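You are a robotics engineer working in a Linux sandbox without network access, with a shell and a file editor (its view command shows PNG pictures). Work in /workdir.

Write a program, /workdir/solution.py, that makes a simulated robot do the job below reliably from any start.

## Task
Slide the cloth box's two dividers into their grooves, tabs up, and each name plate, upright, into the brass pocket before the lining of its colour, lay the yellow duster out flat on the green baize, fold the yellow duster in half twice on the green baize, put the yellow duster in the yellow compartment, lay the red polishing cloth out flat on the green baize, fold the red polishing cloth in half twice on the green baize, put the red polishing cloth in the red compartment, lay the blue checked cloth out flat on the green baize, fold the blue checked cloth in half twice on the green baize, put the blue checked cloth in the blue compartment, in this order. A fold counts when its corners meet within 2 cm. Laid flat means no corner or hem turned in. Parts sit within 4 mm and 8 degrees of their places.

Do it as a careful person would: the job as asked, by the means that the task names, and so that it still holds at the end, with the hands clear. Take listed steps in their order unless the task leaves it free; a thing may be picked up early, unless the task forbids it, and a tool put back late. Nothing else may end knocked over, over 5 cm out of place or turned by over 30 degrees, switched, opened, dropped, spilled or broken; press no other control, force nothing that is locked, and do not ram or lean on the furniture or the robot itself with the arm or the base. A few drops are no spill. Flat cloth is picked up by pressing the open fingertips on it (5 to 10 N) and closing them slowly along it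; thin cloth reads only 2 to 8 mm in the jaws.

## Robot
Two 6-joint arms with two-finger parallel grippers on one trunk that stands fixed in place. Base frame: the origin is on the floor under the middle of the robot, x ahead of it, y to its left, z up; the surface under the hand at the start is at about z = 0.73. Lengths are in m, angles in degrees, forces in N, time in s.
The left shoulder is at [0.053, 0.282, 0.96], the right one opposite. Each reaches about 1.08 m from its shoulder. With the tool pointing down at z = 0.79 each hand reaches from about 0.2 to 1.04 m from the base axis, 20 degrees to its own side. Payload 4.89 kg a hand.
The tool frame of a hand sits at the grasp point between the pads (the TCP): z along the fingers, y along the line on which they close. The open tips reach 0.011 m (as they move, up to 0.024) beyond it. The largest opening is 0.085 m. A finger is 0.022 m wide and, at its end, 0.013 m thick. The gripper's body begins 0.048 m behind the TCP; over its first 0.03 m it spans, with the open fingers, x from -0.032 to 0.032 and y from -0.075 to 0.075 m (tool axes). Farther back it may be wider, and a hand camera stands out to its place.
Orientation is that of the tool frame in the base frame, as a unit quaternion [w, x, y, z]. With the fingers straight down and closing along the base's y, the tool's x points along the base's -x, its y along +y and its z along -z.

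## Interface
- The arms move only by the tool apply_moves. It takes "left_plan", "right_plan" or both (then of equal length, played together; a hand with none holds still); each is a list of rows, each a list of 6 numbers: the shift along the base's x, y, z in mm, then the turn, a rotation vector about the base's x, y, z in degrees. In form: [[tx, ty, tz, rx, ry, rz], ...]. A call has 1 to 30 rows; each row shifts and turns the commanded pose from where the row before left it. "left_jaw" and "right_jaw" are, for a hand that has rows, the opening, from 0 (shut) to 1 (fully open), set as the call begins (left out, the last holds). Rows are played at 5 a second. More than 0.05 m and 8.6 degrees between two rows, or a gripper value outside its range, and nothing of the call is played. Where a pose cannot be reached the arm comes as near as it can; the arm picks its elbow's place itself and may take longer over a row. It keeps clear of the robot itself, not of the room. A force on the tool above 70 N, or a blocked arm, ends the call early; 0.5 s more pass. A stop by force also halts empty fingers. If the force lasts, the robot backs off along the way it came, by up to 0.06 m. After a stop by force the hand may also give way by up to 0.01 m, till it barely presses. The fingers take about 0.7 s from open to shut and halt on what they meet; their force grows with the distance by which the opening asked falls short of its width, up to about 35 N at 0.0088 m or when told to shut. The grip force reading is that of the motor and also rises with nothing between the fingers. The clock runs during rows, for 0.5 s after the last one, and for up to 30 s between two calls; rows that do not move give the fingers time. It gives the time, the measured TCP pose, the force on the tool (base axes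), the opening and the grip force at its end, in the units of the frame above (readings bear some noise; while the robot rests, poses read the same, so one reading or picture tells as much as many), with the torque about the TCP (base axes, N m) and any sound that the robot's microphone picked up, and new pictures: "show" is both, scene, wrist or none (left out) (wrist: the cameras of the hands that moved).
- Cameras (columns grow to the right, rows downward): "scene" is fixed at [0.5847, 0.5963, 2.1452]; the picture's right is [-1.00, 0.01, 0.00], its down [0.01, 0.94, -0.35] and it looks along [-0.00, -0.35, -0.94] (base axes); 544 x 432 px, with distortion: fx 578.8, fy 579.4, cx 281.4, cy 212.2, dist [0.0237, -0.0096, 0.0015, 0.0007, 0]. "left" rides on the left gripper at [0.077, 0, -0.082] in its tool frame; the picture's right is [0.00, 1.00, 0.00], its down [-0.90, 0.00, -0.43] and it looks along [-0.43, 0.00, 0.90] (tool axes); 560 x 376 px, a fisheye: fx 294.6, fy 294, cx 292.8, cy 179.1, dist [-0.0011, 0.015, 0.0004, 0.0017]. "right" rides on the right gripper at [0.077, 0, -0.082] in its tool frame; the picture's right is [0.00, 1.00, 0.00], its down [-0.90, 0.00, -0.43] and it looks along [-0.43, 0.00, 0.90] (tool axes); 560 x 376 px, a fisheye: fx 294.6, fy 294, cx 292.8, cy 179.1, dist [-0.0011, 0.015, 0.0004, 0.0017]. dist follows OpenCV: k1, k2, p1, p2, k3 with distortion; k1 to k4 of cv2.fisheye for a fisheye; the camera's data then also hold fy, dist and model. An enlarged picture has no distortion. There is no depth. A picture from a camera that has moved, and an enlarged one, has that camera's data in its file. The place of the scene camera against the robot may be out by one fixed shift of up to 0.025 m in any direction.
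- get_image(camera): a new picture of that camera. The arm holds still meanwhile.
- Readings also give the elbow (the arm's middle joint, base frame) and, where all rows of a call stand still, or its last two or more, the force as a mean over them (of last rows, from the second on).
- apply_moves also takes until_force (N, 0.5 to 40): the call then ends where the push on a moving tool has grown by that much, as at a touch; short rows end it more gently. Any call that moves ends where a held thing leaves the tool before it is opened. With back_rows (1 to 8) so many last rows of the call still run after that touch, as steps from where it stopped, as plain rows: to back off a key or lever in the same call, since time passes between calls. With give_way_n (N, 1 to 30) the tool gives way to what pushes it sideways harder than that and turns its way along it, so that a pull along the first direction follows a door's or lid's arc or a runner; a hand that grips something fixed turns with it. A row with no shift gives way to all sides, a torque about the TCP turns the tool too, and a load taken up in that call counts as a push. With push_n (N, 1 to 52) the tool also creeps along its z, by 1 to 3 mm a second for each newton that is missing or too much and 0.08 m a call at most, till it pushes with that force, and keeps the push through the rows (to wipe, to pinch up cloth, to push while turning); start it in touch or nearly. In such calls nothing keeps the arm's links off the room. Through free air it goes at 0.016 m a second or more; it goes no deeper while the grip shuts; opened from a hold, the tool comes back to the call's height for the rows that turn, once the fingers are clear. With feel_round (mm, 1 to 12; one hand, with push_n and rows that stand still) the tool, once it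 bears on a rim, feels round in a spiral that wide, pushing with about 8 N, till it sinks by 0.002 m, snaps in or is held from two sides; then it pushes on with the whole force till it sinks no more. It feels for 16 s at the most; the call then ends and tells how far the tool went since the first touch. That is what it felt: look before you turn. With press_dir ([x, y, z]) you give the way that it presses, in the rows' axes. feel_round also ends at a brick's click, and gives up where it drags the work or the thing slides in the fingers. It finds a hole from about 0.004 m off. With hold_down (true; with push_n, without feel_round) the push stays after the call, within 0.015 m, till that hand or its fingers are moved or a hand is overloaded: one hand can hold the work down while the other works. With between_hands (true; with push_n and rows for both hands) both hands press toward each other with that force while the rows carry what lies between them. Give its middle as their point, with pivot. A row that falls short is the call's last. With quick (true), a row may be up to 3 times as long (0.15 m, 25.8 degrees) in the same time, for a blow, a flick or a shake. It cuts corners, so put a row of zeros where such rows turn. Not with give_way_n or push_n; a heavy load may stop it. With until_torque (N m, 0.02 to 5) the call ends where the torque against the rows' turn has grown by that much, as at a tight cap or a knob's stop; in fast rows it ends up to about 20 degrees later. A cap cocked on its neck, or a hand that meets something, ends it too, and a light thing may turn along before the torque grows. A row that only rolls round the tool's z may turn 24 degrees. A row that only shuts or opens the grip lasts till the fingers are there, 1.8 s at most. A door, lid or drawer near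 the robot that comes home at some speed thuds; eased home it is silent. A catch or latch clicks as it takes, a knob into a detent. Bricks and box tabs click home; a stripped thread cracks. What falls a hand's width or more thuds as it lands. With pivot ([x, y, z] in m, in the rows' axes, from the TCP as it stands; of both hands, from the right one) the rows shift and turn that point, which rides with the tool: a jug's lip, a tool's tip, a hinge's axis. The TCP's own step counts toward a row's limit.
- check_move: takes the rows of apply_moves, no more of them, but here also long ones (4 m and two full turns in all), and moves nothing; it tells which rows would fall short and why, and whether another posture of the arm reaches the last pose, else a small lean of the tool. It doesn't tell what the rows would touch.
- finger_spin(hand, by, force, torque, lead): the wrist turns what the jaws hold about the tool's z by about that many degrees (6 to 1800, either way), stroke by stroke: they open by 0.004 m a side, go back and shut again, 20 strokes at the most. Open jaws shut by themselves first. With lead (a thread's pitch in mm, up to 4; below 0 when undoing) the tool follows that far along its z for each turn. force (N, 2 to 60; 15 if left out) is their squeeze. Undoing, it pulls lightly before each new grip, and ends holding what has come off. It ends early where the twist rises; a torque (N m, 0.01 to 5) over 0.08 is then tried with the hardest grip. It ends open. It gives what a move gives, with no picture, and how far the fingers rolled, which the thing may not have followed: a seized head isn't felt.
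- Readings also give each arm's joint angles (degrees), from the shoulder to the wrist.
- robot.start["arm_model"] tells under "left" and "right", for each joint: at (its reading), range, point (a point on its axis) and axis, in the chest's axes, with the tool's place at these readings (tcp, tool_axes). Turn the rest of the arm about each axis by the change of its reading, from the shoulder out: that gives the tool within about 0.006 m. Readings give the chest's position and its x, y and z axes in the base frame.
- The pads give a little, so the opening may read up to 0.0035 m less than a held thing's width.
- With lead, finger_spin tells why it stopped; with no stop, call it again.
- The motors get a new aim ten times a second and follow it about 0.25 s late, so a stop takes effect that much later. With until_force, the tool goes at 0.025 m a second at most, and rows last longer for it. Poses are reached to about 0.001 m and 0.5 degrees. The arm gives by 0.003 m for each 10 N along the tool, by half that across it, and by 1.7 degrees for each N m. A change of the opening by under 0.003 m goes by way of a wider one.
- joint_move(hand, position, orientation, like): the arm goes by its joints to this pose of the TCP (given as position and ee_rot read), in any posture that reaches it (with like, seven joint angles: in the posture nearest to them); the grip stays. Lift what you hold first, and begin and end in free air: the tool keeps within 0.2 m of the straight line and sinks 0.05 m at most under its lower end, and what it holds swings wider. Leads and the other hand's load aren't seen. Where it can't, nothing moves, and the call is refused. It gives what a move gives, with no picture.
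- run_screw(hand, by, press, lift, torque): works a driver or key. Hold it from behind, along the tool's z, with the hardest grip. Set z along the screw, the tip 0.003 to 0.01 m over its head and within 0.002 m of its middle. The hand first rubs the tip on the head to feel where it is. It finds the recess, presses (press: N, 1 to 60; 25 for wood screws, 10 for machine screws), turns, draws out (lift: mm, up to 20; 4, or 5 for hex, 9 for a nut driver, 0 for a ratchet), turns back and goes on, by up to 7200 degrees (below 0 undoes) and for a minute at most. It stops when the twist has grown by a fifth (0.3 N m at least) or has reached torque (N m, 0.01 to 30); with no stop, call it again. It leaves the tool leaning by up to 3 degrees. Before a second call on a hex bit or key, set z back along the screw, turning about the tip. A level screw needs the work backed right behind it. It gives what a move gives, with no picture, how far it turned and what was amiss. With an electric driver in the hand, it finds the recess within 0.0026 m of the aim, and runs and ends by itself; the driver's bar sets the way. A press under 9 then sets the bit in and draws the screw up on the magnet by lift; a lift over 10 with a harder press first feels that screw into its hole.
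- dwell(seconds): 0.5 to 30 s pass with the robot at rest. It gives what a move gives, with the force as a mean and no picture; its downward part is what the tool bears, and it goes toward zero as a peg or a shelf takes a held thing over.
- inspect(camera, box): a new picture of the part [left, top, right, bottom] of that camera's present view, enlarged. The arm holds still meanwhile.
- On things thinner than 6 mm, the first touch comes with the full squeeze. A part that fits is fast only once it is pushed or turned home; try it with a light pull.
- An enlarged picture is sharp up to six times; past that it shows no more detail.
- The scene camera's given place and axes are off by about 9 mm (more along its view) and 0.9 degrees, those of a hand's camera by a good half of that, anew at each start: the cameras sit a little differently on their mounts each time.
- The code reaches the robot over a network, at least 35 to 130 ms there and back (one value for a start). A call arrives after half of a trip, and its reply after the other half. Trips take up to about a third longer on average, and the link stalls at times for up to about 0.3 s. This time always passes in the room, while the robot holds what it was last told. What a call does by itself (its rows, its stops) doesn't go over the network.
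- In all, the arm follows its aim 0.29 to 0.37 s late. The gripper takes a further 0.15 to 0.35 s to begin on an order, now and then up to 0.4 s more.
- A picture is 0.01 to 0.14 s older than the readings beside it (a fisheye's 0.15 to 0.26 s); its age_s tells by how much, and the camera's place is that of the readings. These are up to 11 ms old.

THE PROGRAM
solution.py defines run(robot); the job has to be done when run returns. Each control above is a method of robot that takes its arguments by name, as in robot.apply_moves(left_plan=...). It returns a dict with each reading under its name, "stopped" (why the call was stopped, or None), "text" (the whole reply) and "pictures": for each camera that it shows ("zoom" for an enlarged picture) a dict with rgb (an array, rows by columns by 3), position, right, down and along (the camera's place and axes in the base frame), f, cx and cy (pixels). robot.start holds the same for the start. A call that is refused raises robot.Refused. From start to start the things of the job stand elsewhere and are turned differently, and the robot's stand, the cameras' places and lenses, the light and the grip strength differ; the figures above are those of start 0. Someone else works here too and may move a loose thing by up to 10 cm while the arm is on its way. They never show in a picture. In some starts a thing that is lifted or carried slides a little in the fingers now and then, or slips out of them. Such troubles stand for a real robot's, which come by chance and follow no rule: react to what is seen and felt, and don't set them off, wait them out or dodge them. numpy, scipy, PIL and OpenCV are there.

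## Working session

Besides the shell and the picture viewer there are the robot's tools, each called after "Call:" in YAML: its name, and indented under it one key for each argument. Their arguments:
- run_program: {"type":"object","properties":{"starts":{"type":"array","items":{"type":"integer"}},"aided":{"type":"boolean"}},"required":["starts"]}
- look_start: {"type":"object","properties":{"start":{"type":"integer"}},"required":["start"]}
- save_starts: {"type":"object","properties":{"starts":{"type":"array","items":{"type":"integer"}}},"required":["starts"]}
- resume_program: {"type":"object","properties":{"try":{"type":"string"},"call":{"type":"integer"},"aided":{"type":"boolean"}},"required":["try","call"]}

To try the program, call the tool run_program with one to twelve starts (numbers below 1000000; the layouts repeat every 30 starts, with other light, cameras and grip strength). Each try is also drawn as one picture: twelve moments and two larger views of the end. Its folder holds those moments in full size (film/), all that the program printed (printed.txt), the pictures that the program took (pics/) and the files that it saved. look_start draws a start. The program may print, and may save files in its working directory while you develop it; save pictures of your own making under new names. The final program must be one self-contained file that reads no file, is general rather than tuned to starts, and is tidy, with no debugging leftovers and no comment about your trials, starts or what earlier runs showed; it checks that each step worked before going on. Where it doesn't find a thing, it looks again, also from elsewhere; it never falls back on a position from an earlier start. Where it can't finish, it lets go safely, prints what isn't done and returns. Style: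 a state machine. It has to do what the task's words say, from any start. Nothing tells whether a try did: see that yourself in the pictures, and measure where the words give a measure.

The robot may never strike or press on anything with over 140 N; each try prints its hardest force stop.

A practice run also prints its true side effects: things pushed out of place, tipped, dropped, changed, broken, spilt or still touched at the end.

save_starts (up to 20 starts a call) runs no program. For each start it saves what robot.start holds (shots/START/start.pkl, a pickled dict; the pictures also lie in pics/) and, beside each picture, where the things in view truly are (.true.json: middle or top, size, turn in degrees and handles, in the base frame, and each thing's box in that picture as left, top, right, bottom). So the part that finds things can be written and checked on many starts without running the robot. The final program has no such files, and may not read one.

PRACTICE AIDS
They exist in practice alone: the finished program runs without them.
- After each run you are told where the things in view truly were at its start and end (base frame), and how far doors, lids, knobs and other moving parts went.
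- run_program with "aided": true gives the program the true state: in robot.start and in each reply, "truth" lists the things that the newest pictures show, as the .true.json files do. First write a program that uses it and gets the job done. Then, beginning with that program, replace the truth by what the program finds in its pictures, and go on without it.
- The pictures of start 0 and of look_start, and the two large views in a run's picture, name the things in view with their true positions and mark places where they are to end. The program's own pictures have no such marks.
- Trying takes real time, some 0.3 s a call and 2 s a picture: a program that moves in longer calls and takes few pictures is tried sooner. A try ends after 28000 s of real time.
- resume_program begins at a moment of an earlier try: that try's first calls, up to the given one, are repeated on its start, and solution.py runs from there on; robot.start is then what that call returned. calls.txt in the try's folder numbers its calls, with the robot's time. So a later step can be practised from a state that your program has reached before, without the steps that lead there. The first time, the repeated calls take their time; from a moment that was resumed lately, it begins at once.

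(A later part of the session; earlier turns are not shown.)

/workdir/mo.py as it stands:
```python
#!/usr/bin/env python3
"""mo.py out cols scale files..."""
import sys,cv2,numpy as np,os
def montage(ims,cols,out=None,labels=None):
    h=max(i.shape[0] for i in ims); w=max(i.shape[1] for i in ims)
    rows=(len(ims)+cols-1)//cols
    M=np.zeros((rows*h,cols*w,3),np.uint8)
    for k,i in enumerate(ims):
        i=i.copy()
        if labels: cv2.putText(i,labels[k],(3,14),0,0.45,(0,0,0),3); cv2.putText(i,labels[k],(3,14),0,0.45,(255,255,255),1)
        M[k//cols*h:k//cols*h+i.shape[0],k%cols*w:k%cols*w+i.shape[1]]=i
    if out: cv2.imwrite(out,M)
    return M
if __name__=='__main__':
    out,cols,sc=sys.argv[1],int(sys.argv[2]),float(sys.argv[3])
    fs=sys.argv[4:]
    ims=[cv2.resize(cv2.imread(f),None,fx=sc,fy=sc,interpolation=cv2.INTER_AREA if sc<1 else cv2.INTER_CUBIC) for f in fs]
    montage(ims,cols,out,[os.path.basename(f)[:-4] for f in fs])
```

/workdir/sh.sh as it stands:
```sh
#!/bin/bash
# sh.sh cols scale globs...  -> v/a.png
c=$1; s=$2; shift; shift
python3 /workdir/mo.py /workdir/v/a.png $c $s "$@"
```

Call:
run_program:
  starts: [0,2,3,4,7,9,16,19,26,28]
  aided: true

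```text
start 0: the program ran to its end; ended at 244 s after 164 calls; force stops 0; side effects: none; picture: runs/025_start0/film.png
truly, at the start (base frame, m): cloth box middle [0.885, -0.061, 0.755], turned -91.0 degrees; divider middle [0.816, -0.378, 0.768], turned -88.0 degrees; divider middle [0.818, -0.422, 0.768], turned -88.0 degrees; red name plate middle [0.58, -0.386, 0.766], turned -109.0 degrees; yellow name plate middle [0.625, -0.402, 0.766], turned -109.0 degrees; blue name plate middle [0.535, -0.37, 0.766], turned -109.0 degrees; yellow duster middle [0.57, 0.346, 0.747]; green baize top [0.618, 0.04, 0.73], turned -90.0 degrees; yellow compartment top [0.892, -0.061, 0.736], turned -91.0 degrees; red polishing cloth middle [0.835, 0.399, 0.746]; red compartment top [0.897, 0.115, 0.736], turned -91.0 degrees; blue checked cloth middle [0.592, -0.246, 0.744]; blue compartment top [0.888, -0.237, 0.736], turned -91.0 degrees; plate block middle [0.58, -0.386, 0.74], turned -109.0 degrees; slotted block middle [0.817, -0.4, 0.74], turned -88.0 degrees
truly, at the end (base frame, m): cloth box middle [0.885, -0.061, 0.755], turned -91.0 degrees; divider middle [0.889, -0.149, 0.769], turned -91.0 degrees; divider middle [0.894, 0.027, 0.769], turned -91.0 degrees; red name plate middle [0.793, 0.118, 0.769], turned -91.0 degrees; yellow name plate middle [0.625, -0.402, 0.766], turned -109.0 degrees; blue name plate middle [0.785, -0.234, 0.769], turned -92.0 degrees; yellow duster middle [0.57, 0.346, 0.747]; green baize top [0.618, 0.04, 0.73], turned -90.0 degrees; yellow compartment top [0.892, -0.061, 0.736], turned -91.0 degrees; red polishing cloth middle [0.835, 0.399, 0.746]; red compartment top [0.896, 0.115, 0.736], turned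 -91.0 degrees; blue checked cloth middle [0.592, -0.246, 0.744]; blue compartment top [0.888, -0.237, 0.736], turned -91.0 degrees

start 2: the program ran to its end; ended at 328 s after 203 calls; force stops 0; side effects: none; picture: runs/025_start2/film.png
truly, at the start (base frame, m): cloth box middle [0.83, -0.139, 0.755], turned -88.0 degrees; divider middle [0.765, -0.483, 0.768], turned -87.0 degrees; divider middle [0.767, -0.527, 0.768], turned -87.0 degrees; red name plate middle [0.522, -0.473, 0.766], turned -104.0 degrees; yellow name plate middle [0.568, -0.485, 0.766], turned -104.0 degrees; blue name plate middle [0.475, -0.462, 0.766], turned -104.0 degrees; yellow duster middle [0.49, 0.344, 0.746]; green baize top [0.568, -0.06, 0.73], turned -90.0 degrees; yellow compartment top [0.837, -0.139, 0.736], turned -88.0 degrees; red polishing cloth middle [0.8, 0.322, 0.746]; red compartment top [0.83, 0.037, 0.736], turned -88.0 degrees; blue checked cloth middle [0.563, -0.331, 0.746]; blue compartment top [0.845, -0.315, 0.736], turned -88.0 degrees; plate block middle [0.522, -0.473, 0.74], turned -104.0 degrees; slotted block middle [0.766, -0.505, 0.74], turned -87.0 degrees
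truly, at the end (base frame, m): cloth box middle [0.83, -0.138, 0.755], turned -87.0 degrees; divider middle [0.84, -0.226, 0.769], turned -87.0 degrees; divider middle [0.833, -0.05, 0.769], turned -87.0 degrees; red name plate middle [0.727, 0.034, 0.769], turned 93.0 degrees; yellow name plate middle [0.734, -0.142, 0.769], turned 93.0 degrees; blue name plate middle [0.742, -0.319, 0.769], turned -87.0 degrees; yellow duster middle [0.49, 0.344, 0.746]; green baize top [0.568, -0.06, 0.73], turned -90.0 degrees; yellow compartment top [0.837, -0.138, 0.736], turned -87.0 degrees; red polishing cloth middle [0.8, 0.322, 0.746]; red compartment top [0.829, 0.038, 0.736], turned -87.0 degrees; blue checked cloth middle [0.563, -0.331, 0.746]; blue compartment top [0.844, -0.314, 0.736], turned -87.0 degrees

start 3: the program ran to its end; ended at 237 s after 160 calls; force stops 0; side effects: none; picture: runs/025_start3/film.png
truly, at the start (base frame, m): cloth box middle [0.737, 0.276, 0.755], turned -90.0 degrees; divider middle [0.615, -0.05, 0.768], turned -96.0 degrees; divider middle [0.611, -0.094, 0.768], turned -96.0 degrees; red name plate middle [0.41, -0.113, 0.766], turned -92.0 degrees; yellow name plate middle [0.458, -0.114, 0.766], turned -92.0 degrees; blue name plate middle [0.362, -0.111, 0.766], turned -92.0 degrees; yellow duster middle [0.438, 0.699, 0.744]; green baize top [0.467, 0.34, 0.73], turned -90.0 degrees; yellow compartment top [0.744, 0.276, 0.736], turned -90.0 degrees; red polishing cloth middle [0.695, 0.666, 0.749]; red compartment top [0.745, 0.452, 0.736], turned -90.0 degrees; blue checked cloth middle [0.478, 0.039, 0.749]; blue compartment top [0.744, 0.1, 0.736], turned -90.0 degrees; slotted block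 middle [0.613, -0.072, 0.74], turned -96.0 degrees; plate block middle [0.41, -0.113, 0.74], turned -92.0 degrees
truly, at the end (base frame, m): cloth box middle [0.737, 0.275, 0.755], turned -90.0 degrees; divider middle [0.744, 0.363, 0.769], turned -90.0 degrees; divider middle [0.744, 0.187, 0.769], turned -90.0 degrees; red name plate middle [0.413, -0.113, 0.766], turned -92.0 degrees; yellow name plate middle [0.642, 0.275, 0.769], turned -90.0 degrees; blue name plate middle [0.641, 0.1, 0.769], turned -90.0 degrees; yellow duster middle [0.438, 0.699, 0.744]; green baize top [0.467, 0.34, 0.73], turned -90.0 degrees; yellow compartment top [0.744, 0.275, 0.736], turned -90.0 degrees; red polishing cloth middle [0.695, 0.666, 0.749]; red compartment top [0.744, 0.451, 0.736], turned -90.0 degrees; blue checked cloth middle [0.478, 0.039, 0.749]; blue compartment top [0.743, 0.099, 0.736], turned -90.0 degrees; slotted block middle [0.613, -0.071, 0.74], turned -96.0 degrees

start 4: the program ran to its end; ended at 316 s after 208 calls; force stops 0; side effects: none; picture: runs/025_start4/film.png
truly, at the start (base frame, m): cloth box middle [0.788, 0.026, 0.755], turned -91.0 degrees; divider middle [0.673, -0.308, 0.768], turned -101.0 degrees; divider middle [0.664, -0.351, 0.768], turned -101.0 degrees; red name plate middle [0.452, -0.309, 0.766], turned -79.0 degrees; yellow name plate middle [0.499, -0.3, 0.766], turned -79.0 degrees; blue name plate middle [0.405, -0.318, 0.766], turned -79.0 degrees; yellow duster middle [0.457, 0.5, 0.747]; green baize top [0.517, 0.09, 0.73], turned -90.0 degrees; yellow compartment top [0.794, 0.026, 0.736], turned -91.0 degrees; red polishing cloth middle [0.738, 0.412, 0.746]; red compartment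 top [0.796, 0.202, 0.736], turned -91.0 degrees; blue checked cloth middle [0.511, -0.19, 0.748]; blue compartment top [0.792, -0.15, 0.736], turned -91.0 degrees; slotted block middle [0.668, -0.33, 0.74], turned -101.0 degrees; plate block middle [0.452, -0.309, 0.74], turned -79.0 degrees
truly, at the end (base frame, m): cloth box middle [0.786, 0.027, 0.755], turned -91.0 degrees; divider middle [0.794, 0.114, 0.769], turned -91.0 degrees; divider middle [0.792, -0.061, 0.769], turned -91.0 degrees; red name plate middle [0.693, 0.204, 0.769], turned -91.0 degrees; yellow name plate middle [0.691, 0.029, 0.769], turned -91.0 degrees; blue name plate middle [0.688, -0.148, 0.769], turned -90.0 degrees; yellow duster middle [0.457, 0.5, 0.747]; green baize top [0.517, 0.09, 0.73], turned -90.0 degrees; yellow compartment top [0.793, 0.027, 0.736], turned -91.0 degrees; red polishing cloth middle [0.738, 0.412, 0.746]; red compartment top [0.795, 0.203, 0.736], turned -91.0 degrees; blue checked cloth middle [0.511, -0.19, 0.748]; blue compartment top [0.79, -0.149, 0.736], turned -91.0 degrees; plate block middle [0.452, -0.309, 0.74], turned -79.0 degrees; slotted block middle [0.669, -0.33, 0.74], turned -101.0 degrees

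start 7: the program ran to its end; ended at 297 s after 190 calls; force stops 0; side effects: none; picture: runs/025_start7/film.png
truly, at the start (base frame, m): cloth box middle [0.906, -0.059, 0.755], turned 91.0 degrees; divider middle [0.808, -0.385, 0.768], turned -91.0 degrees; divider middle [0.808, -0.429, 0.768], turned -91.0 degrees; red name plate middle [0.608, -0.37, 0.766], turned -94.0 degrees; yellow name plate middle [0.656, -0.374, 0.766], turned -94.0 degrees; blue name plate middle [0.56, -0.367, 0.766], turned -94.0 degrees; yellow duster middle [0.623, 0.388, 0.745]; green baize top [0.667, 0.04, 0.73], turned -90.0 degrees; yellow compartment top [0.899, -0.059, 0.736], turned 91.0 degrees; red polishing cloth middle [0.91, 0.385, 0.747]; red compartment top [0.904, -0.235, 0.736], turned 91.0 degrees; blue checked cloth middle [0.654, -0.219, 0.747]; blue compartment top [0.895, 0.117, 0.736], turned 91.0 degrees; plate block middle [0.608, -0.37, 0.74], turned -94.0 degrees; slotted block middle [0.808, -0.407, 0.74], turned -91.0 degrees
truly, at the end (base frame, m): cloth box middle [0.906, -0.059, 0.755], turned 91.0 degrees; divider middle [0.809, -0.387, 0.768], turned -91.0 degrees; divider middle [0.901, -0.146, 0.769], turned -89.0 degrees; red name plate middle [1.005, -0.233, 0.769], turned -89.0 degrees; yellow name plate middle [1.002, -0.056, 0.769], turned -89.0 degrees; blue name plate middle [1.0, 0.118, 0.769], turned -89.0 degrees; yellow duster middle [0.623, 0.388, 0.745]; green baize top [0.667, 0.04, 0.73], turned -90.0 degrees; yellow compartment top [0.9, -0.059, 0.736], turned 91.0 degrees; red polishing cloth middle [0.91, 0.385, 0.747]; red compartment top [0.902, -0.235, 0.736], turned 91.0 degrees; blue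 checked cloth middle [0.654, -0.219, 0.747]; blue compartment top [0.897, 0.117, 0.736], turned 91.0 degrees

start 9: the program ran to its end; ended at 265 s after 174 calls; force stops 0; side effects: none; picture: runs/025_start9/film.png
truly, at the start (base frame, m): cloth box middle [0.844, -0.056, 0.755], turned -90.0 degrees; divider middle [0.742, -0.369, 0.768], turned -92.0 degrees; divider middle [0.74, -0.412, 0.768], turned -92.0 degrees; red name plate middle [0.495, -0.38, 0.766], turned -99.0 degrees; yellow name plate middle [0.542, -0.387, 0.766], turned -99.0 degrees; blue name plate middle [0.447, -0.372, 0.766], turned -99.0 degrees; yellow duster middle [0.547, 0.398, 0.745]; green baize top [0.567, 0.04, 0.73], turned -90.0 degrees; yellow compartment top [0.851, -0.056, 0.736], turned -90.0 degrees; red polishing cloth middle [0.809, 0.426, 0.747]; red compartment top [0.85, 0.12, 0.736], turned -90.0 degrees; blue checked cloth middle [0.559, -0.237, 0.747]; blue compartment top [0.851, -0.232, 0.736], turned -90.0 degrees; plate block middle [0.495, -0.38, 0.74], turned -99.0 degrees; slotted block middle [0.741, -0.39, 0.74], turned -92.0 degrees
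truly, at the end (base frame, m): cloth box middle [0.843, -0.057, 0.755], turned -90.0 degrees; divider middle [0.85, -0.145, 0.769], turned -90.0 degrees; divider middle [0.85, 0.031, 0.769], turned -90.0 degrees; red name plate middle [0.747, 0.118, 0.769], turned 90.0 degrees; yellow name plate middle [0.545, 0.132, 0.732], turned -1.0 degrees; blue name plate middle [0.654, -0.097, 0.732], turned 42.0 degrees; yellow duster middle [0.547, 0.398, 0.745]; green baize top [0.567, 0.04, 0.73], turned -90.0 degrees; yellow compartment top [0.85, -0.057, 0.736], turned -90.0 degrees; red polishing cloth middle [0.809, 0.426, 0.747]; red compartment top [0.85, 0.119, 0.736], turned -90.0 degrees; blue checked cloth middle [0.559, -0.237, 0.747]; blue compartment top [0.85, -0.233, 0.736], turned -90.0 degrees

start 16: the program ran to its end; ended at 226 s after 155 calls; force stops 0; side effects: none; picture: runs/025_start16/film.png
truly, at the start (base frame, m): cloth box middle [0.851, -0.037, 0.755], turned 90.0 degrees; divider middle [0.782, -0.424, 0.768], turned -92.0 degrees; divider middle [0.78, -0.468, 0.768], turned -92.0 degrees; red name plate middle [0.545, -0.385, 0.766], turned -95.0 degrees; yellow name plate middle [0.593, -0.388, 0.766], turned -95.0 degrees; blue name plate middle [0.498, -0.381, 0.766], turned -95.0 degrees; yellow duster middle [0.578, 0.392, 0.748]; green baize top [0.618, -0.01, 0.73], turned -90.0 degrees; yellow compartment top [0.845, -0.037, 0.736], turned 90.0 degrees; red polishing cloth middle [0.847, 0.361, 0.748]; red compartment top [0.844, -0.213, 0.736], turned 90.0 degrees; blue checked cloth middle [0.604, -0.269, 0.747]; blue compartment top [0.845, 0.139, 0.736], turned 90.0 degrees; slotted block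 middle [0.781, -0.446, 0.74], turned -92.0 degrees; plate block middle [0.545, -0.385, 0.74], turned -95.0 degrees
truly, at the end (base frame, m): cloth box middle [0.851, -0.037, 0.755], turned 90.0 degrees; divider middle [0.845, 0.05, 0.769], turned -90.0 degrees; divider middle [0.781, -0.453, 0.768], turned -91.0 degrees; red name plate middle [0.947, -0.213, 0.769], turned -90.0 degrees; yellow name plate middle [0.947, -0.038, 0.769], turned -90.0 degrees; blue name plate middle [0.498, -0.381, 0.766], turned -94.0 degrees; yellow duster middle [0.578, 0.392, 0.748]; green baize top [0.618, -0.01, 0.73], turned -90.0 degrees; yellow compartment top [0.845, -0.037, 0.736], turned 90.0 degrees; red polishing cloth middle [0.847, 0.361, 0.748]; red compartment top [0.844, -0.213, 0.736], turned 90.0 degrees; blue checked cloth middle [0.604, -0.269, 0.747]; blue compartment top [0.845, 0.139, 0.736], turned 90.0 degrees

start 19: the program ran to its end; ended at 304 s after 205 calls; force stops 0; side effects: none; picture: runs/025_start19/film.png
truly, at the start (base frame, m): cloth box middle [0.93, -0.136, 0.755], turned -89.0 degrees; divider middle [0.881, -0.455, 0.768], turned -97.0 degrees; divider middle [0.875, -0.498, 0.768], turned -97.0 degrees; red name plate middle [0.632, -0.492, 0.766], turned -68.0 degrees; yellow name plate middle [0.677, -0.474, 0.766], turned -68.0 degrees; blue name plate middle [0.588, -0.51, 0.766], turned -68.0 degrees; yellow duster middle [0.639, 0.279, 0.748]; green baize top [0.668, -0.06, 0.73], turned -90.0 degrees; yellow compartment top [0.937, -0.136, 0.736], turned -89.0 degrees; red polishing cloth middle [0.909, 0.285, 0.746]; red compartment top [0.934, 0.04, 0.736], turned -89.0 degrees; blue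 checked cloth middle [0.696, -0.344, 0.745]; blue compartment top [0.941, -0.312, 0.736], turned -89.0 degrees; plate block middle [0.632, -0.492, 0.74], turned -68.0 degrees; slotted block middle [0.878, -0.476, 0.74], turned -97.0 degrees
truly, at the end (base frame, m): cloth box middle [0.93, -0.136, 0.755], turned -89.0 degrees; divider middle [0.936, -0.048, 0.769], turned -89.0 degrees; divider middle [0.939, -0.224, 0.769], turned -89.0 degrees; red name plate middle [0.831, 0.038, 0.769], turned 91.0 degrees; yellow name plate middle [0.834, -0.138, 0.769], turned 91.0 degrees; blue name plate middle [0.837, -0.314, 0.769], turned -89.0 degrees; yellow duster middle [0.639, 0.279, 0.748]; green baize top [0.668, -0.06, 0.73], turned -90.0 degrees; yellow compartment top [0.937, -0.136, 0.736], turned -89.0 degrees; red polishing cloth middle [0.909, 0.285, 0.746]; red compartment top [0.933, 0.04, 0.736], turned -89.0 degrees; blue checked cloth middle [0.696, -0.344, 0.745]; blue compartment top [0.94, -0.312, 0.736], turned -89.0 degrees

start 26: the program ran to its end; ended at 222 s after 159 calls; force stops 0; side effects: none; picture: runs/025_start26/film.png
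truly, at the start (base frame, m): cloth box middle [0.828, -0.334, 0.755], turned -93.0 degrees; divider middle [0.751, -0.679, 0.768], turned -93.0 degrees; divider middle [0.748, -0.723, 0.768], turned -93.0 degrees; red name plate middle [0.523, -0.661, 0.766], turned -62.0 degrees; yellow name plate middle [0.566, -0.639, 0.766], turned -62.0 degrees; blue name plate middle [0.481, -0.683, 0.766], turned -62.0 degrees; yellow duster middle [0.501, 0.082, 0.745]; green baize top [0.568, -0.26, 0.73], turned -90.0 degrees; yellow compartment top [0.835, -0.334, 0.736], turned -93.0 degrees; red polishing cloth middle [0.797, 0.087, 0.744]; red compartment top [0.844, -0.159, 0.736], turned -93.0 degrees; blue checked cloth middle [0.578, -0.532, 0.748]; blue compartment top [0.826, -0.51, 0.736], turned -93.0 degrees; plate block middle [0.523, -0.661, 0.74], turned -62.0 degrees; slotted block middle [0.75, -0.701, 0.74], turned -93.0 degrees
truly, at the end (base frame, m): cloth box middle [0.828, -0.334, 0.755], turned -93.0 degrees; divider middle [0.839, -0.247, 0.769], turned -93.0 degrees; divider middle [0.749, -0.72, 0.768], turned -93.0 degrees; red name plate middle [0.74, -0.154, 0.769], turned 87.0 degrees; yellow name plate middle [0.732, -0.33, 0.769], turned -93.0 degrees; blue name plate middle [0.724, -0.506, 0.769], turned -92.0 degrees; yellow duster middle [0.501, 0.082, 0.745]; green baize top [0.568, -0.26, 0.73], turned -90.0 degrees; yellow compartment top [0.834, -0.335, 0.736], turned -93.0 degrees; red polishing cloth middle [0.797, 0.087, 0.744]; red compartment top [0.843, -0.159, 0.736], turned -93.0 degrees; blue checked cloth middle [0.578, -0.532, 0.748]; blue compartment top [0.826, -0.511, 0.736], turned -93.0 degrees

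start 28: the program ran to its end; ended at 320 s after 199 calls; force stops 0; side effects: none; picture: runs/025_start28/film.png
truly, at the start (base frame, m): cloth box middle [0.76, -0.083, 0.755], turned -84.0 degrees; divider middle [0.736, -0.43, 0.768], turned -91.0 degrees; divider middle [0.735, -0.474, 0.768], turned -91.0 degrees; red name plate middle [0.54, -0.439, 0.766], turned -96.0 degrees; yellow name plate middle [0.588, -0.444, 0.766], turned -96.0 degrees; blue name plate middle [0.492, -0.434, 0.766], turned -96.0 degrees; yellow duster middle [0.484, 0.405, 0.745]; green baize top [0.517, -0.01, 0.73], turned -90.0 degrees; yellow compartment top [0.767, -0.082, 0.736], turned -84.0 degrees; red polishing cloth middle [0.74, 0.354, 0.746]; red compartment top [0.748, 0.093, 0.736], turned -84.0 degrees; blue checked cloth middle [0.504, -0.269, 0.747]; blue compartment top [0.787, -0.257, 0.736], turned -84.0 degrees; plate block middle [0.54, -0.439, 0.74], turned -96.0 degrees; slotted block middle [0.736, -0.452, 0.74], turned -91.0 degrees
truly, at the end (base frame, m): cloth box middle [0.759, -0.08, 0.755], turned -84.0 degrees; divider middle [0.776, -0.166, 0.769], turned -84.0 degrees; divider middle [0.756, 0.008, 0.769], turned -84.0 degrees; red name plate middle [0.645, 0.084, 0.769], turned 96.0 degrees; yellow name plate middle [0.664, -0.091, 0.769], turned 96.0 degrees; blue name plate middle [0.684, -0.265, 0.769], turned -84.0 degrees; yellow duster middle [0.484, 0.405, 0.745]; green baize top [0.517, -0.01, 0.73], turned -90.0 degrees; yellow compartment top [0.766, -0.079, 0.736], turned -84.0 degrees; red polishing cloth middle [0.74, 0.354, 0.746]; red compartment top [0.746, 0.095, 0.736], turned -84.0 degrees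; blue checked cloth middle [0.504, -0.269, 0.747]; blue compartment top [0.785, -0.254, 0.736], turned -84.0 degrees
```

```bash
cd /workdir && for s in 0 2 3 4 7 9 16 19 26 28; do echo "== $s"; grep -h "TROUBLE\|SEATED\|FAILED\|wall\|inserted\|gauge\|left the tool" runs/025_start$s/log.txt | cut -c1-200; done
```

```text
== 0
[c51 t79 r100] wall 0.0018532080282398222 [0.0004 0.0432] [-0.14  0.01 -0.04]
[c53 t84 r105] inserted divider 1 -0.003 0.00012186086813825714 [0.0002 0.0005 0.0001]
[c58 t92 r111] SEATED divider 1 0 -0.0007141073868391912
[c76 t118 r137] wall 0.0009212586227197173 [0.0013 0.0441] [ 0.67 -0.05 -0.53]
[c78 t122 r142] inserted divider 2 -0.003 0.0009168666530972036 [ 0.0001 -0.0002  0.0009]
[c83 t130 r147] SEATED divider 2 0 -0.001047852992968723
[c94 t146 r165]   mv  R3 [ 0.6249 -0.4011  0.8266] F[0.0, 0.1, 0.7] T[-0.02, 0.04, -0.01] w0.2 errr[ -0.    0.2 -68. ]  ['stopped in row 2 (right hand): the held thing left the tool; the commanded pos
[c94 t146 r165] TROUBLE yellow name plate the right hand did not get where it was sent
[c115 t177 r201] inserted red name plate 0.01 0.010599028895606932 [-0.0001 -0.0005  0.0106]
[c120 t185 r207] SEATED red name plate 0 -0.0008806897635713629
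[c137 t211 r235] inserted blue name plate 0.01 0.015359401242077797 [ 0.0006 -0.0007  0.0154]
[c143 t218 r247] gauge [0.    0.    0.008] [-0.0018 -0.      0.004 ] [-0.0028  0.6943 -0.0014] [51.  3. 32.  0. 33. 41.] [51.  3. 62.  3. 41. 46.] ('off', [0.1, 0.0, 0.9], 0.2, 1)
[c151 t232 r260] inserted blue name plate 0.006000000000000001 0.005983355648844002 [-0.0004 -0.0003  0.006 ]
[c156 t239 r266] SEATED blue name plate 1 -0.0007549558353719954
== 2
[c51 t81 r108] wall 0.001393461027551418 [0.0013 0.0449] [ 0.22 -0.28 -0.48]
[c53 t85 r112] inserted divider 1 -0.003 0.002717846561229753 [0.0013 0.0001 0.0027]
[c58 t93 r117] SEATED divider 1 0 -0.0009477855047839157
[c76 t120 r144] wall 0.001995746018795791 [-0.0004  0.044 ] [ 0.51 -0.18 -0.27]
[c78 t124 r149] inserted divider 2 -0.003 0.00021272737221011973 [-0.0004  0.0005  0.0002]
[c83 t131 r154] SEATED divider 2 0 -0.00087330405285313
[c101 t160 r186] inserted yellow name plate 0.01 0.015560246844773862 [ 0.0011 -0.0005  0.0156]
[c107 t168 r199] gauge [ 0.004  0.    -0.002] [ 0.0025 -0.     -0.0024] [-0.0036  1.7804  0.0036] [52.  2. 36.  0. 45. 33.] [52.  3. 65.  3. 49. 43.] ('off', [0.4, -0.5, 0.9], 0.1, 2)
[c115 t182 r212] inserted yellow name plate 0.01 0.009347024719262187 [ 0.0006 -0.0008  0.0093]
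[c120 t189 r217] SEATED yellow name plate 1 -0.0009724766290937215
[c138 t219 r250] inserted red name plate 0.01 0.01725976434702514 [-0.0001  0.0008  0.0173]
[c144 t227 r259] gauge [0.004 0.    0.   ] [ 0.0034 -0.      0.0015] [-0.0004  0.1027 -0.    ] [52.  2. 37.  0. 47. 33.] [52.  3. 64.  3. 47. 42.] ('off', [-0.1, 0.5, 1.2], 0.2, 0)
[c153 t259 r292] inserted red name plate 0.009000000000000001 0.004854558868492398 [ 0.001  -0.0004  0.0049]
[c158 t267 r301] SEATED red name plate 1 -0.0009053099182619873
[c176 t292 r326] inserted blue name plate 0.01 0.016759401174425426 [ 0.0002 -0.0007  0.0168]
[c182 t300 r336] gauge [ 0.004 -0.    -0.002] [ 0.0025  0.     -0.001 ] [-0.0002 -0.1243 -0.0002] [52.  3. 36.  0. 46. 24.] [52.  3. 64.  3. 48. 42.] ('off', [0.9, -0.5, 0.7], -0.1, 0)
[c191 t316 r350] inserted blue name plate 0.01 0.0074073232162369385 [ 0.0006 -0.0001  0.0074]
[c196 t324 r354] SEATED blue name plate 1 -0.000838989307058835
== 3
[c51 t88 r128] wall 0.0017300988290602504 [0.0005 0.0436] [ 0.11  0.53 -0.53]
[c53 t92 r132] inserted divider 1 -0.003 0.002415850229048999 [ 0.0008 -0.0007  0.0024]
[c58 t100 r137] SEATED divider 1 0 -0.000751849498526358
[c76 t128 r167] wall -0.000948491176655436 [-0.0013  0.0444] [ 0.06  0.1  -0.46]
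[c78 t133 r171] inserted divider 2 -0.003 -0.0008820093012624763 [ 0.0013 -0.0009 -0.0009]
[c83 t140 r176] SEATED divider 2 0 -0.0007219773954887376
[c101 t169 r207] inserted yellow name plate 0.01 0.011659884771556106 [0.0001 0.0007 0.0117]
[c106 t176 r212] SEATED yellow name plate 0 -0.0009704379764204907
[c117 t193 r232]   mv  L3 [ 0.4103 -0.1137  0.8317] F[-0.5, -0.5, -0.2] T[0.02, 0.04, 0.0] w0.1 errl[  0.8   1.6 -62.9]  ['stopped in row 3 (left hand): the held thing left the tool; the commanded pos
[c117 t193 r232] TROUBLE red name plate the left hand did not get where it was sent
[c138 t225 r266] inserted blue name plate 0.01 0.00995988476792875 [-0.0007  0.0003  0.01  ]
[c143 t232 r271] SEATED blue name plate 0 -0.0009703975421070377
== 4
[c51 t85 r123] wall 5.298689593233319e-05 [-0.0003  0.0438] [-0.14  0.14 -0.13]
[c53 t90 r128] inserted divider 1 -0.003 0.0022009573097842017 [0.0005 0.0002 0.0022]
[c58 t97 r134] SEATED divider 1 0 -0.0004466977967851893
[c76 t126 r164] wall 0.0003231783183559045 [0.0008 0.0434] [-0.25  0.09 -0.43]
[c78 t131 r168] inserted divider 2 -0.003 -0.0002842482097524801 [ 0.0002 -0.     -0.0003]
[c83 t138 r173] SEATED divider 2 0 -0.0005440128775163755
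[c101 t166 r199] inserted yellow name plate 0.01 0.016759522122390846 [-0.0004 -0.0003  0.0168]
[c107 t174 r212] gauge [0.004 0.    0.   ] [ 0.0034 -0.     -0.0009] [-0.      0.2281  0.0009] [ 3. 53. 36.  3. 48. 34.] [ 3. 53. 65.  3. 48. 43.] ('off', [0.1, -0.2, 0.2], 0.0, 0)
[c115 t188 r228] inserted yellow name plate 0.01 0.009965521093796337 [0.     0.0001 0.01  ]
[c120 t195 r234] SEATED yellow name plate 1 -0.0008407839848656451
[c138 t225 r265] inserted red name plate 0.01 0.016159522132062953 [-0.0005 -0.0005  0.0162]
[c144 t233 r275] gauge [0.004 0.    0.   ] [ 0.0031 -0.     -0.0004] [-0.0021 -0.3575  0.0021] [ 3. 53. 36.  3. 48. 34.] [ 3. 53. 64.  3. 48. 43.] ('off', [0.4, 0.4, 0.9], -0.3, 0)
[c152 t247 r289] inserted red name plate 0.01 0.010468112567456722 [-0.0002 -0.0001  0.0105]
[c157 t254 r295] SEATED red name plate 1 -0.0007620612002080529
[c175 t282 r322] inserted blue name plate 0.01 0.01765952213206301 [ 0.0001 -0.0001  0.0177]
[c181 t290 r333] gauge [0.002 0.    0.002] [ 0.0044  0.     -0.0001] [-0.0001 -0.0253  0.0001] [ 3. 53. 35.  3. 48. 38.] [ 3. 53. 65.  3. 48. 43.] ('off', [0.3, -0.2, 0.3], -0.1, 0)
[c189 t304 r346] inserted blue name plate 0.01 0.010263876550331896 [-0.0001  0.0003  0.0103]
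[c194 t312 r354] SEATED blue name plate 1 -0.0007705968937508079
== 7
[c51 t78 r107] wall -0.0033660580517056726 [-0.0017  0.048 ] [-0.09  0.25 -0.31]
[c53 t82 r111] inserted divider 1 -0.003 0.022708483406203905 [-0.0003  0.0005  0.0227]
[c59 t89 r121] gauge [0.    0.    0.004] [ 0.0029 -0.      0.0012] [ -0.     -16.0611   0.0964] [73.  3. 27. 18.] [73.  3. 75. 19.] ('off', [-0.4, 0.0, 0.5], 0.1, 16)
[c70 t105 r137] gauge [0. 0. 0.] [-0.0006  0.     -0.0008] [ 0.      0.0092 -0.    ] [78.  2. 37.  0. 11. 20.] [80.  3. 80.  3. 15. 21.] ('off', [-0.5, 0.2, 0.2], 0.0, 0)
[c78 t120 r154] wall 0.0006152051318727147 [0.0012 0.0427] [ 0.03 -2.18  0.25]
[c80 t125 r159] inserted divider 1 -0.003 0.00025725842905088836 [-0.0005  0.0003  0.0003]
[c85 t132 r165] SEATED divider 1 1 -0.0004478529929687891
[c93 t142 r177] TROUBLE divider 2 the hand met something on its way down to the divider 2
[c111 t166 r207] gauge [-0.004  0.     0.002] [-0.0015  0.     -0.    ] [ 0.3711 -0.2578 -0.0036] [46.  3. 37.  0. 25.  0.] [46.  3. 52.  3. 47. 50.] ('off', [-0.2, -0.6, 1.4], -0.8, 0)
[c118 t178 r218] inserted yellow name plate 0.01 0.010577672634091928 [0.0004 0.0004 0.0106]
[c123 t186 r223] SEATED yellow name plate 0 -0.0024894778160773345
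[c138 t207 r248] gauge [-0.002 -0.     0.006] [-0.     -0.      0.0018] [ 0.4868 -0.3398  0.0016] [46.  3. 37.  0. 29. 26.] [46.  3. 52.  3. 46. 49.] ('off', [-0.6, -0.7, -0.6], 0.1, 0)
[c146 t221 r260] inserted red name plate 0.008 0.007415290558729137 [-0.      0.0002  0.0074]
[c151 t230 r266] SEATED red name plate 0 -0.000909673448347359
[c166 t252 r290] gauge [-0.002  0.     0.004] [-0.0015  0.      0.0024] [-0.3755 -0.2606  0.0023] [45.  3.  0. 35. 31. 29.] [45.  3.  3. 51. 49. 52.] ('off', [-0.2, 1.2, -0.1], -0.2, 1)
[c175 t284 r326] inserted blue name plate 0.008 0.005633737800050387 [0.0004 0.0006 0.0056]
[c180 t292 r331] SEATED blue name plate 0 -0.003084072097830348
== 9
[c56 t87 r115] wall -0.0002596972220519078 [-0.0006  0.0449] [ 0.31  0.13 -0.18]
[c58 t92 r120] inserted divider 1 -0.003 0.002398184958533056 [-0.0006  0.0003  0.0024]
[c63 t99 r125] SEATED divider 1 0 -0.0007250789080579523
[c81 t126 r153] wall 0.0004079892384538375 [0.0001 0.0431] [ 0.12 -0.05 -0.42]
[c83 t131 r158] inserted divider 2 -0.003 0.00041552883380602257 [ 0.0001 -0.0001  0.0004]
[c88 t139 r165] SEATED divider 2 0 -0.0008955943684152423
[c106 t169 r200] inserted yellow name plate 0.01 0.0157598847715561 [-0.0004 -0.0001  0.0158]
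[c110 t175 r208]   mv  L5 [0.4856 0.4988 0.9806] F[-0.9, 0.1, 0.2] T[-0.03, -0.05, 0.02] w85.3 errl[-78.7 212.7  64.7] {'quick': True} ['stopped in row 1 (right hand): the held thing left the tool; th
[c110 t175 r208] TROUBLE yellow name plate the left hand did not get where it was sent
[c131 t208 r240] inserted red name plate 0.01 0.010663148340552042 [0.0003 0.0008 0.0107]
[c136 t215 r246] SEATED red name plate 0 -0.0008926320322155679
[c154 t245 r276] inserted blue name plate 0.01 0.017559401261662888 [ 0.0002 -0.0002  0.0176]
[c160 t252 r287] gauge [ 0.004 -0.     0.   ] [0.0027 0.     0.0009] [-0.0061  1.017  -0.0041] [52.  3. 34.  3. 37. 45.] [52.  3. 63.  3. 42. 47.] ('off', [-0.5, -0.2, -0.5], 0.3, 1)
[c162 t257 r291]   mv  R16 [ 0.71   -0.1661  0.9014] F[0.7, 1.1, -0.7] T[0.01, -0.01, 0.01] w0.1 errr[-38.4  64.7   2.8]  ['heard: thud', 'stopped in row 14 (right hand): the held thing left the tool;
[c162 t257 r291] TROUBLE blue name plate the right hand did not get where it was sent
== 16
[c41 t66 r102] TROUBLE divider 1 the hand met something on its way down to the divider 1
[c67 t103 r142] wall -0.00035716320734749396 [-0.0015  0.0442] [1.09 0.59 0.71]
[c69 t108 r147] inserted divider 2 -0.003 0.0016977176061431232 [ 0.0005 -0.0006  0.0017]
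[c74 t115 r154] SEATED divider 2 0 -0.000402920581979771
[c89 t136 r177] gauge [0. 0. 0.] [ 0.0004 -0.     -0.0022] [-0.0547  0.0386  0.0002] [46.  0. 36.  0. 28. 25.] [46.  3. 52.  3. 49. 53.] ('off', [0.2, 0.9, 1.3], -0.2, 0)
[c97 t149 r188] inserted yellow name plate 0.01 0.010745323603746582 [-0.0001 -0.0001  0.0107]
[c102 t157 r194] SEATED yellow name plate 0 -0.0005219759272133695
[c117 t178 r221] gauge [-0.008 -0.     0.002] [-0.007   0.     -0.0002] [-0.3188  0.2256 -0.0014] [45.  0. 35.  0. 29. 25.] [45.  3. 52.  3. 48. 50.] ('off', [1.0, 1.3, 2.4], -0.3, 1)
[c125 t191 r235] inserted red name plate 0.01 0.009457316443858166 [ 0.0011 -0.      0.0095]
[c130 t199 r243] SEATED red name plate 0 -0.0007399182141994975
[c142 t218 r263] TROUBLE blue name plate the left hand did not get where it was sent
== 19
[c51 t78 r94] wall 0.0012161754623322973 [-0.0003  0.0443] [ 0.16  0.04 -0.56]
[c53 t83 r99] inserted divider 1 -0.003 0.0007184913114119951 [ 0.0009 -0.0002  0.0007]
[c58 t90 r105] SEATED divider 1 0 -0.0009664684993309081
[c81 t122 r142] wall 0.0017122008482503837 [-0.0005  0.0428] [ 0.36  0.11 -0.29]
[c83 t126 r147] inserted divider 2 -0.003 0.0008977500058086063 [ 0.0001 -0.0002  0.0009]
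[c88 t134 r153] SEATED divider 2 0 -0.0008152170557715888
[c106 t162 r181] inserted yellow name plate 0.01 0.016460368103735967 [ 0.0009 -0.001   0.0165]
[c112 t169 r192] gauge [0. 0. 0.] [-0.0024  0.      0.    ] [ 0.0001 -0.0353  0.    ] [51.  3. 31.  0. 47. 30.] [51.  3. 63.  3. 47. 42.] ('off', [0.3, -0.4, 0.2], 0.1, 0)
[c120 t183 r205] inserted yellow name plate 0.01 0.010204086923599864 [ 0.0005 -0.0006  0.0102]
[c125 t190 r209] SEATED yellow name plate 1 -0.0008038398936208724
[c142 t217 r237] inserted red name plate 0.01 0.014743168021670416 [ 0.0002 -0.0007  0.0147]
[c148 t225 r247] gauge [ 0.     0.    -0.002] [-0.0018  0.      0.0003] [ 0.0001  0.1976 -0.0012] [51.  3. 29.  0. 47. 32.] [51.  3. 62.  3. 47. 42.] ('off', [0.9, -0.6, 0.3], -0.0, 0)
[c156 t238 r263] inserted red name plate 0.01 0.010074716678176499 [0.0004 0.0008 0.0101]
[c161 t245 r269] SEATED red name plate 1 -0.00105914926984918
[c179 t271 r292] inserted blue name plate 0.01 0.01675940123748476 [ 0.0003 -0.0012  0.0168]
[c185 t278 r302] gauge [ 0.004 -0.     0.   ] [0.0025 0.     0.0001] [ 0.001   0.1588 -0.    ] [52.  3. 34.  0. 46. 29.] [52.  3. 64.  3. 48. 42.] ('off', [1.2, 0.1, 0.6], -0.3, 0)
[c193 t292 r313] inserted blue name plate 0.01 0.009264139786685499 [-0.0001 -0.0001  0.0093]
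[c198 t300 r317] SEATED blue name plate 1 -0.0006012603722059806
== 26
[c51 t81 r99] wall 0.0015973074854197244 [0.0005 0.0431] [ 0.04  0.47 -0.35]
[c53 t86 r104] inserted divider 1 -0.003 0.003112900307735922 [ 0.0011 -0.0003  0.0031]
[c58 t93 r110] SEATED divider 1 0 -0.0007225125208707439
[c66 t103 r122] TROUBLE divider 2 the hand met something on its way down to the divider 2
[c97 t142 r171] inserted yellow name plate 0.01 0.00975940119181451 [-0.0003 -0.0005  0.0098]
[c102 t149 r176] SEATED yellow name plate 0 -0.0006656311556506589
[c120 t178 r207] inserted red name plate 0.01 0.009060488537446454 [-0.0008 -0.0006  0.0091]
[c125 t185 r212] SEATED red name plate 0 -0.0004745312677314484
[c143 t211 r237] inserted blue name plate 0.01 0.009159884535867024 [-0.0001  0.0001  0.0092]
[c148 t218 r243] SEATED blue name plate 0 -0.0005655789672155409
== 28
[c51 t80 r114] wall -0.0007529677666971157 [0.0003 0.0433] [ 1.62  0.25 -0.47]
[c53 t85 r119] inserted divider 1 -0.003 0.0015178324143914068 [-0.0001 -0.0002  0.0015]
[c58 t92 r124] SEATED divider 1 0 -0.0006476237400558915
[c76 t118 r153] wall -0.0005254903148031176 [-0.0009  0.0427] [ 0.9   0.29 -0.17]
[c78 t122 r157] inserted divider 2 -0.003 -8.459705695584852e-05 [ 0.0006  0.0001 -0.0001]
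[c83 t130 r163] SEATED divider 2 0 -0.0005271357611317251
[c101 t159 r191] inserted yellow name plate 0.01 0.01516278387974035 [0.0001 0.0011 0.0152]
[c107 t167 r204] gauge [0. 0. 0.] [ 0.0025 -0.      0.    ] [-0.     -0.0038 -0.    ] [53.  3. 33.  3. 47. 37.] [53.  3. 64.  3. 47. 42.] ('off', [0.8, 0.1, -0.5], -0.3, 0)
[c115 t180 r218] inserted yellow name plate 0.01 0.00974029363429596 [-0.0002  0.0003  0.0097]
[c120 t188 r225] SEATED yellow name plate 1 -0.00043366752757456606
[c138 t218 r260] inserted red name plate 0.01 0.01595988454674091 [ 0.0001 -0.0002  0.016 ]
[c144 t225 r272] gauge [ 0.004  0.    -0.   ] [0.0018 0.     0.0013] [ 0.001 -0.159  0.   ] [53.  3. 35.  2. 46. 32.] [53.  3. 64.  3. 46. 42.] ('off', [0.7, -0.3, -0.1], 0.3, 0)
[c150 t237 r283] inserted red name plate 0.009000000000000001 0.009391377026763736 [0.0002 0.0002 0.0094]
[c155 t244 r288] SEATED red name plate 1 -0.0005336854382771428
[c173 t270 r313] inserted blue name plate 0.01 0.017560247194660206 [0.0001 0.0007 0.0176]
[c179 t278 r324] gauge [0.002 0.    0.004] [ 0.0016 -0.     -0.0002] [ 0.      0.2168 -0.0013] [53.  3. 35.  0. 47. 36.] [53.  3. 64.  3. 47. 42.] ('off', [0.6, -0.5, -0.1], -0.0, 0)
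[c187 t309 r356] inserted blue name plate 0.01 0.006628808251503138 [-0.0005  0.0005  0.0066]
[c192 t316 r362] SEATED blue name plate 1 -0.0006759167692562684
```

```bash
cd /workdir && for s in 7 16 26; do echo "== $s"; grep -B11 "TROUBLE" runs/025_start$s/log.txt | cut -c1-270; done; ./sh.sh 3 0.8 runs/025_start7/dbg/*009[0-3]*.jpg runs/025_start7/dbg/*0089*.jpg runs/025_start16/dbg/003*.jpg runs/025_start26/dbg/006*.jpg
```

```text
== 7
[c86 t134 r167]   mv  R5 [ 0.8025 -0.3383  0.9375] F[-1.52, -0.71, -0.19] T[-0.04, -0.02, 0.02] w85.3 errr[-4.6 -0.5  0.1] {'quick': True} 
[c87 t134 r168]   look right
[c88 t136 r169]   mv  R4 [ 0.8088 -0.4778  0.9372] F[0.04, -0.92, -0.03] T[-0.01, -0.01, -0.01] w85.3 errr[ 1.7 -0.  -0.2] {'quick': True} 
[c89 t136 r171]   look right
[c89 t136 r171] fit slotted block True [ 0.4577  2.4282 -0.1488] [115.  54.] 0.7 1.0 ('off', [-0.2, 0.7, 0.2], -0.1, 0)
[c89 t136 r172] grasp 7.280339323305387 right 0.006 (array([ -0.3514, -17.9966,   0.    ]), -1.1185663908665757) [-0.0036  0.      0.0607]
[c90 t139 r173]   mv  R4 [ 0.8066 -0.3843  0.8929] F[0.43, 0.42, -0.01] T[0.01, -0.03, 0.01] w23.9 errr[ 2. -1. -3.] {'quick': True} 
[c91 t139 r175]   look right
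[c91 t139 r175] fit slotted block True [-1.3183 -0.7336  0.3518] [90. 18.] 0.9 0.98 ('off', [-1.5, -0.0, 0.2], 0.2, 0)
[c92 t141 r176]   mv  R3 [ 0.8034 -0.3839  0.841 ] F[0.4, -0.6, -0.9] T[-0.01, 0.02, 0.01] w23.9 errr[0.2 0.1 0.1]  
[c93 t142 r177]   mv  R10 [ 0.8036 -0.3822  0.8237] F[-0.3, 0.2, -1.0] T[-0.01, 0.01, 0.02] w24.6 errr[ 0.4  1.8 27.8] {'until_force': 5} ["stopped in row 6 (right hand): the force on the tool changed by as much as was asked; the commanded pose now lies on the row's lin
[c93 t142 r177] TROUBLE divider 2 the hand met something on its way down to the divider 2
== 16
[c34 t57 r89]   mv  R8 [ 0.7741 -0.3778  0.9387] F[-0.32, -1.04, 0.32] T[0.01, -0.03, 0.0] w85.0 errr[-6.5 -2.5  1.4] {'quick': True} 
[c35 t57 r91]   look right
[c36 t59 r92]   mv  R4 [ 0.7792 -0.5138  0.9398] F[-0.2, -0.97, -0.1] T[0.02, 0.0, -0.02] w85.0 errr[-1.4  1.5  2.5] {'quick': True} 
[c37 t59 r93]   look right
[c37 t59 r94] fit slotted block True [ 0.3508  0.4656 -0.1249] [118.  48.] 0.71 1.0 ('off', [0.2, 1.2, 0.1], 0.0, 0)
[c37 t59 r95] grasp -11.2159946451686 right 0.006 (array([ 0., -0.,  0.]), -1.9518268825081195) [0.     0.     0.0585]
[c38 t61 r96]   mv  R3 [ 0.7813 -0.4652  0.8918] F[0.47, 0.15, -0.58] T[-0.01, 0.0, 0.01] w23.7 errr[ 0.9  1.6 -1.8] {'quick': True} 
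[c39 t61 r98]   look right
[c39 t61 r98] fit slotted block True [ 0.0361 -0.1555 -0.1685] [53. 26.] 0.7 1.0 ('off', [0.2, 1.0, 0.1], -0.1, 0)
[c40 t63 r99]   mv  R3 [ 0.7806 -0.4694  0.8411] F[0.0, 0.7, 0.3] T[0.01, 0.0, 0.0] w23.7 errr[ 0.2 -2.4  2.5]  
[c41 t66 r102]   mv  R10 [ 0.7816 -0.4664  0.7933] F[0.9, 0.1, 0.7] T[0.08, 0.01, -0.01] w23.7 errr[ 1.2  0.6 -0.3] {'until_force': 5} ["stopped in row 10 (right hand): the force on the tool changed by as much as was asked; the commanded pose now lies on the row's line,
[c41 t66 r102] TROUBLE divider 1 the hand met something on its way down to the divider 1
--
[c134 t203 r251] grasp 51.90593696641871 left 0.07 (array([ -1.3724, -17.9476,   0.    ]), -4.372662887296844) [-0.     -0.0015  0.0546]
[c134 t203 r252] check every row is in reach
[c135 t207 r254]   mv  R14 [ 0.5392 -0.4971  0.9762] F[-0.26, -0.11, 0.02] T[-0.01, -0.03, 0.02] w85.1 L14 [ 0.4939 -0.38    0.8846] F[0.22, -1.58, 0.33] T[0.01, -0.01, 0.0] w85.3 errr[ 1.6  2.8 -3.9] errl[-1.7  0.7 -4.1] {'quick': True} 
[c136 t207 r256]   look left
[c136 t207 r256] fit plate block True [0.2312 1.1787 0.3743] [46. 49.] 0.83 0.83 ('off', [1.1, -0.8, 0.1], 0.0, 0)
[c137 t209 r257]   mv  L3 [ 0.4981 -0.38    0.8362] F[-0.3, 0.5, 0.1] T[0.01, 0.0, -0.01] w85.3 errl[1.4 1.3 2.5]  
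[c138 t212 r258]   mv  L10 [ 0.496  -0.3814  0.7907] F[-0.7, 0.4, 0.2] T[-0.02, 0.02, 0.01] w85.3 errl[-0.7 -0.1  2. ] {'until_force': 5} 
[c139 t214 r260]   mv  L1 [ 0.4957 -0.3821  0.7908] F[-0.11, -0.04, -0.01] T[0.0, -0.03, -0.03] w70.3  
[c140 t215 r262]   mv  L4 [ 0.4957 -0.3818  0.8208] F[0.3, -1.1, -0.1] T[0.01, 0.01, 0.01] w70.3  
[c141 t217 r263]   mv  L3 [ 0.4982 -0.3812  0.8891] F[-0.5, -0.4, 0.2] T[0.02, -0.02, -0.01] w70.3 errl[1.5 0.1 0.4]  
[c142 t218 r263]   mv  L12 [ 0.4981 -0.3811  0.8916] F[0.1, 0.4, -0.9] T[0.0, 0.0, -0.02] w70.3 errl[ -98.7 -322.2   56.9]  ['left hand out of reach, approached as far as the arm can: row 1 (row 1: the arm would meet the other arm; short by 0.018 m and 0.0 degrees)']
[c142 t218 r263] TROUBLE blue name plate the left hand did not get where it was sent
== 26
[c59 t95 r112]   mv  R8 [ 0.7476 -0.6327  0.9375] F[-0.24, -1.13, 0.23] T[0.03, -0.03, -0.06] w85.4 errr[-2.  -0.7  0.2] {'quick': True} 
[c60 t95 r113]   look right
[c61 t97 r114]   mv  R4 [ 0.7493 -0.7718  0.9366] F[0.29, -0.7, 0.42] T[0.02, -0.02, -0.01] w85.4 errr[-0.3  0.2 -0.7] {'quick': True} 
[c62 t97 r116]   look right
[c62 t97 r116] fit slotted block True [0.1476 1.9061 0.308 ] [132.  49.] 0.73 1.0 ('off', [0.5, -1.9, 0.1], 0.6, 0)
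[c62 t97 r116] grasp -10.252369430755367 right 0.006 (array([ 0., -0.,  0.]), -2.447897517982935) [0.     0.     0.0585]
[c63 t100 r118]   mv  R3 [ 0.7495 -0.7252  0.894 ] F[0.02, 0.24, -0.31] T[-0.01, -0.02, 0.03] w23.7 errr[0.9 0.7 0.4] {'quick': True} 
[c64 t100 r119]   look right
[c64 t100 r119] fit slotted block True [ 0.1812 -0.3447 -0.3111] [74. 29.] 0.88 0.98 ('off', [0.4, -1.5, 0.1], 0.2, 0)
[c65 t101 r120]   mv  R3 [ 0.7476 -0.7238  0.84  ] F[0.5, 0.8, 0.6] T[0.02, -0.01, 0.02] w23.7 errr[-0.7  1.7  1.4]  
[c66 t103 r122]   mv  R10 [ 0.7481 -0.7253  0.8214] F[0.1, 0.4, -0.7] T[0.04, -0.01, -0.03] w23.7 errr[-0.2  0.2 27.8] {'until_force': 5} ["stopped in row 6 (right hand): the force on the tool changed by as much as was asked; the commanded pose now lies on the row's lin
[c66 t103 r122] TROUBLE divider 2 the hand met something on its way down to the divider 2
```

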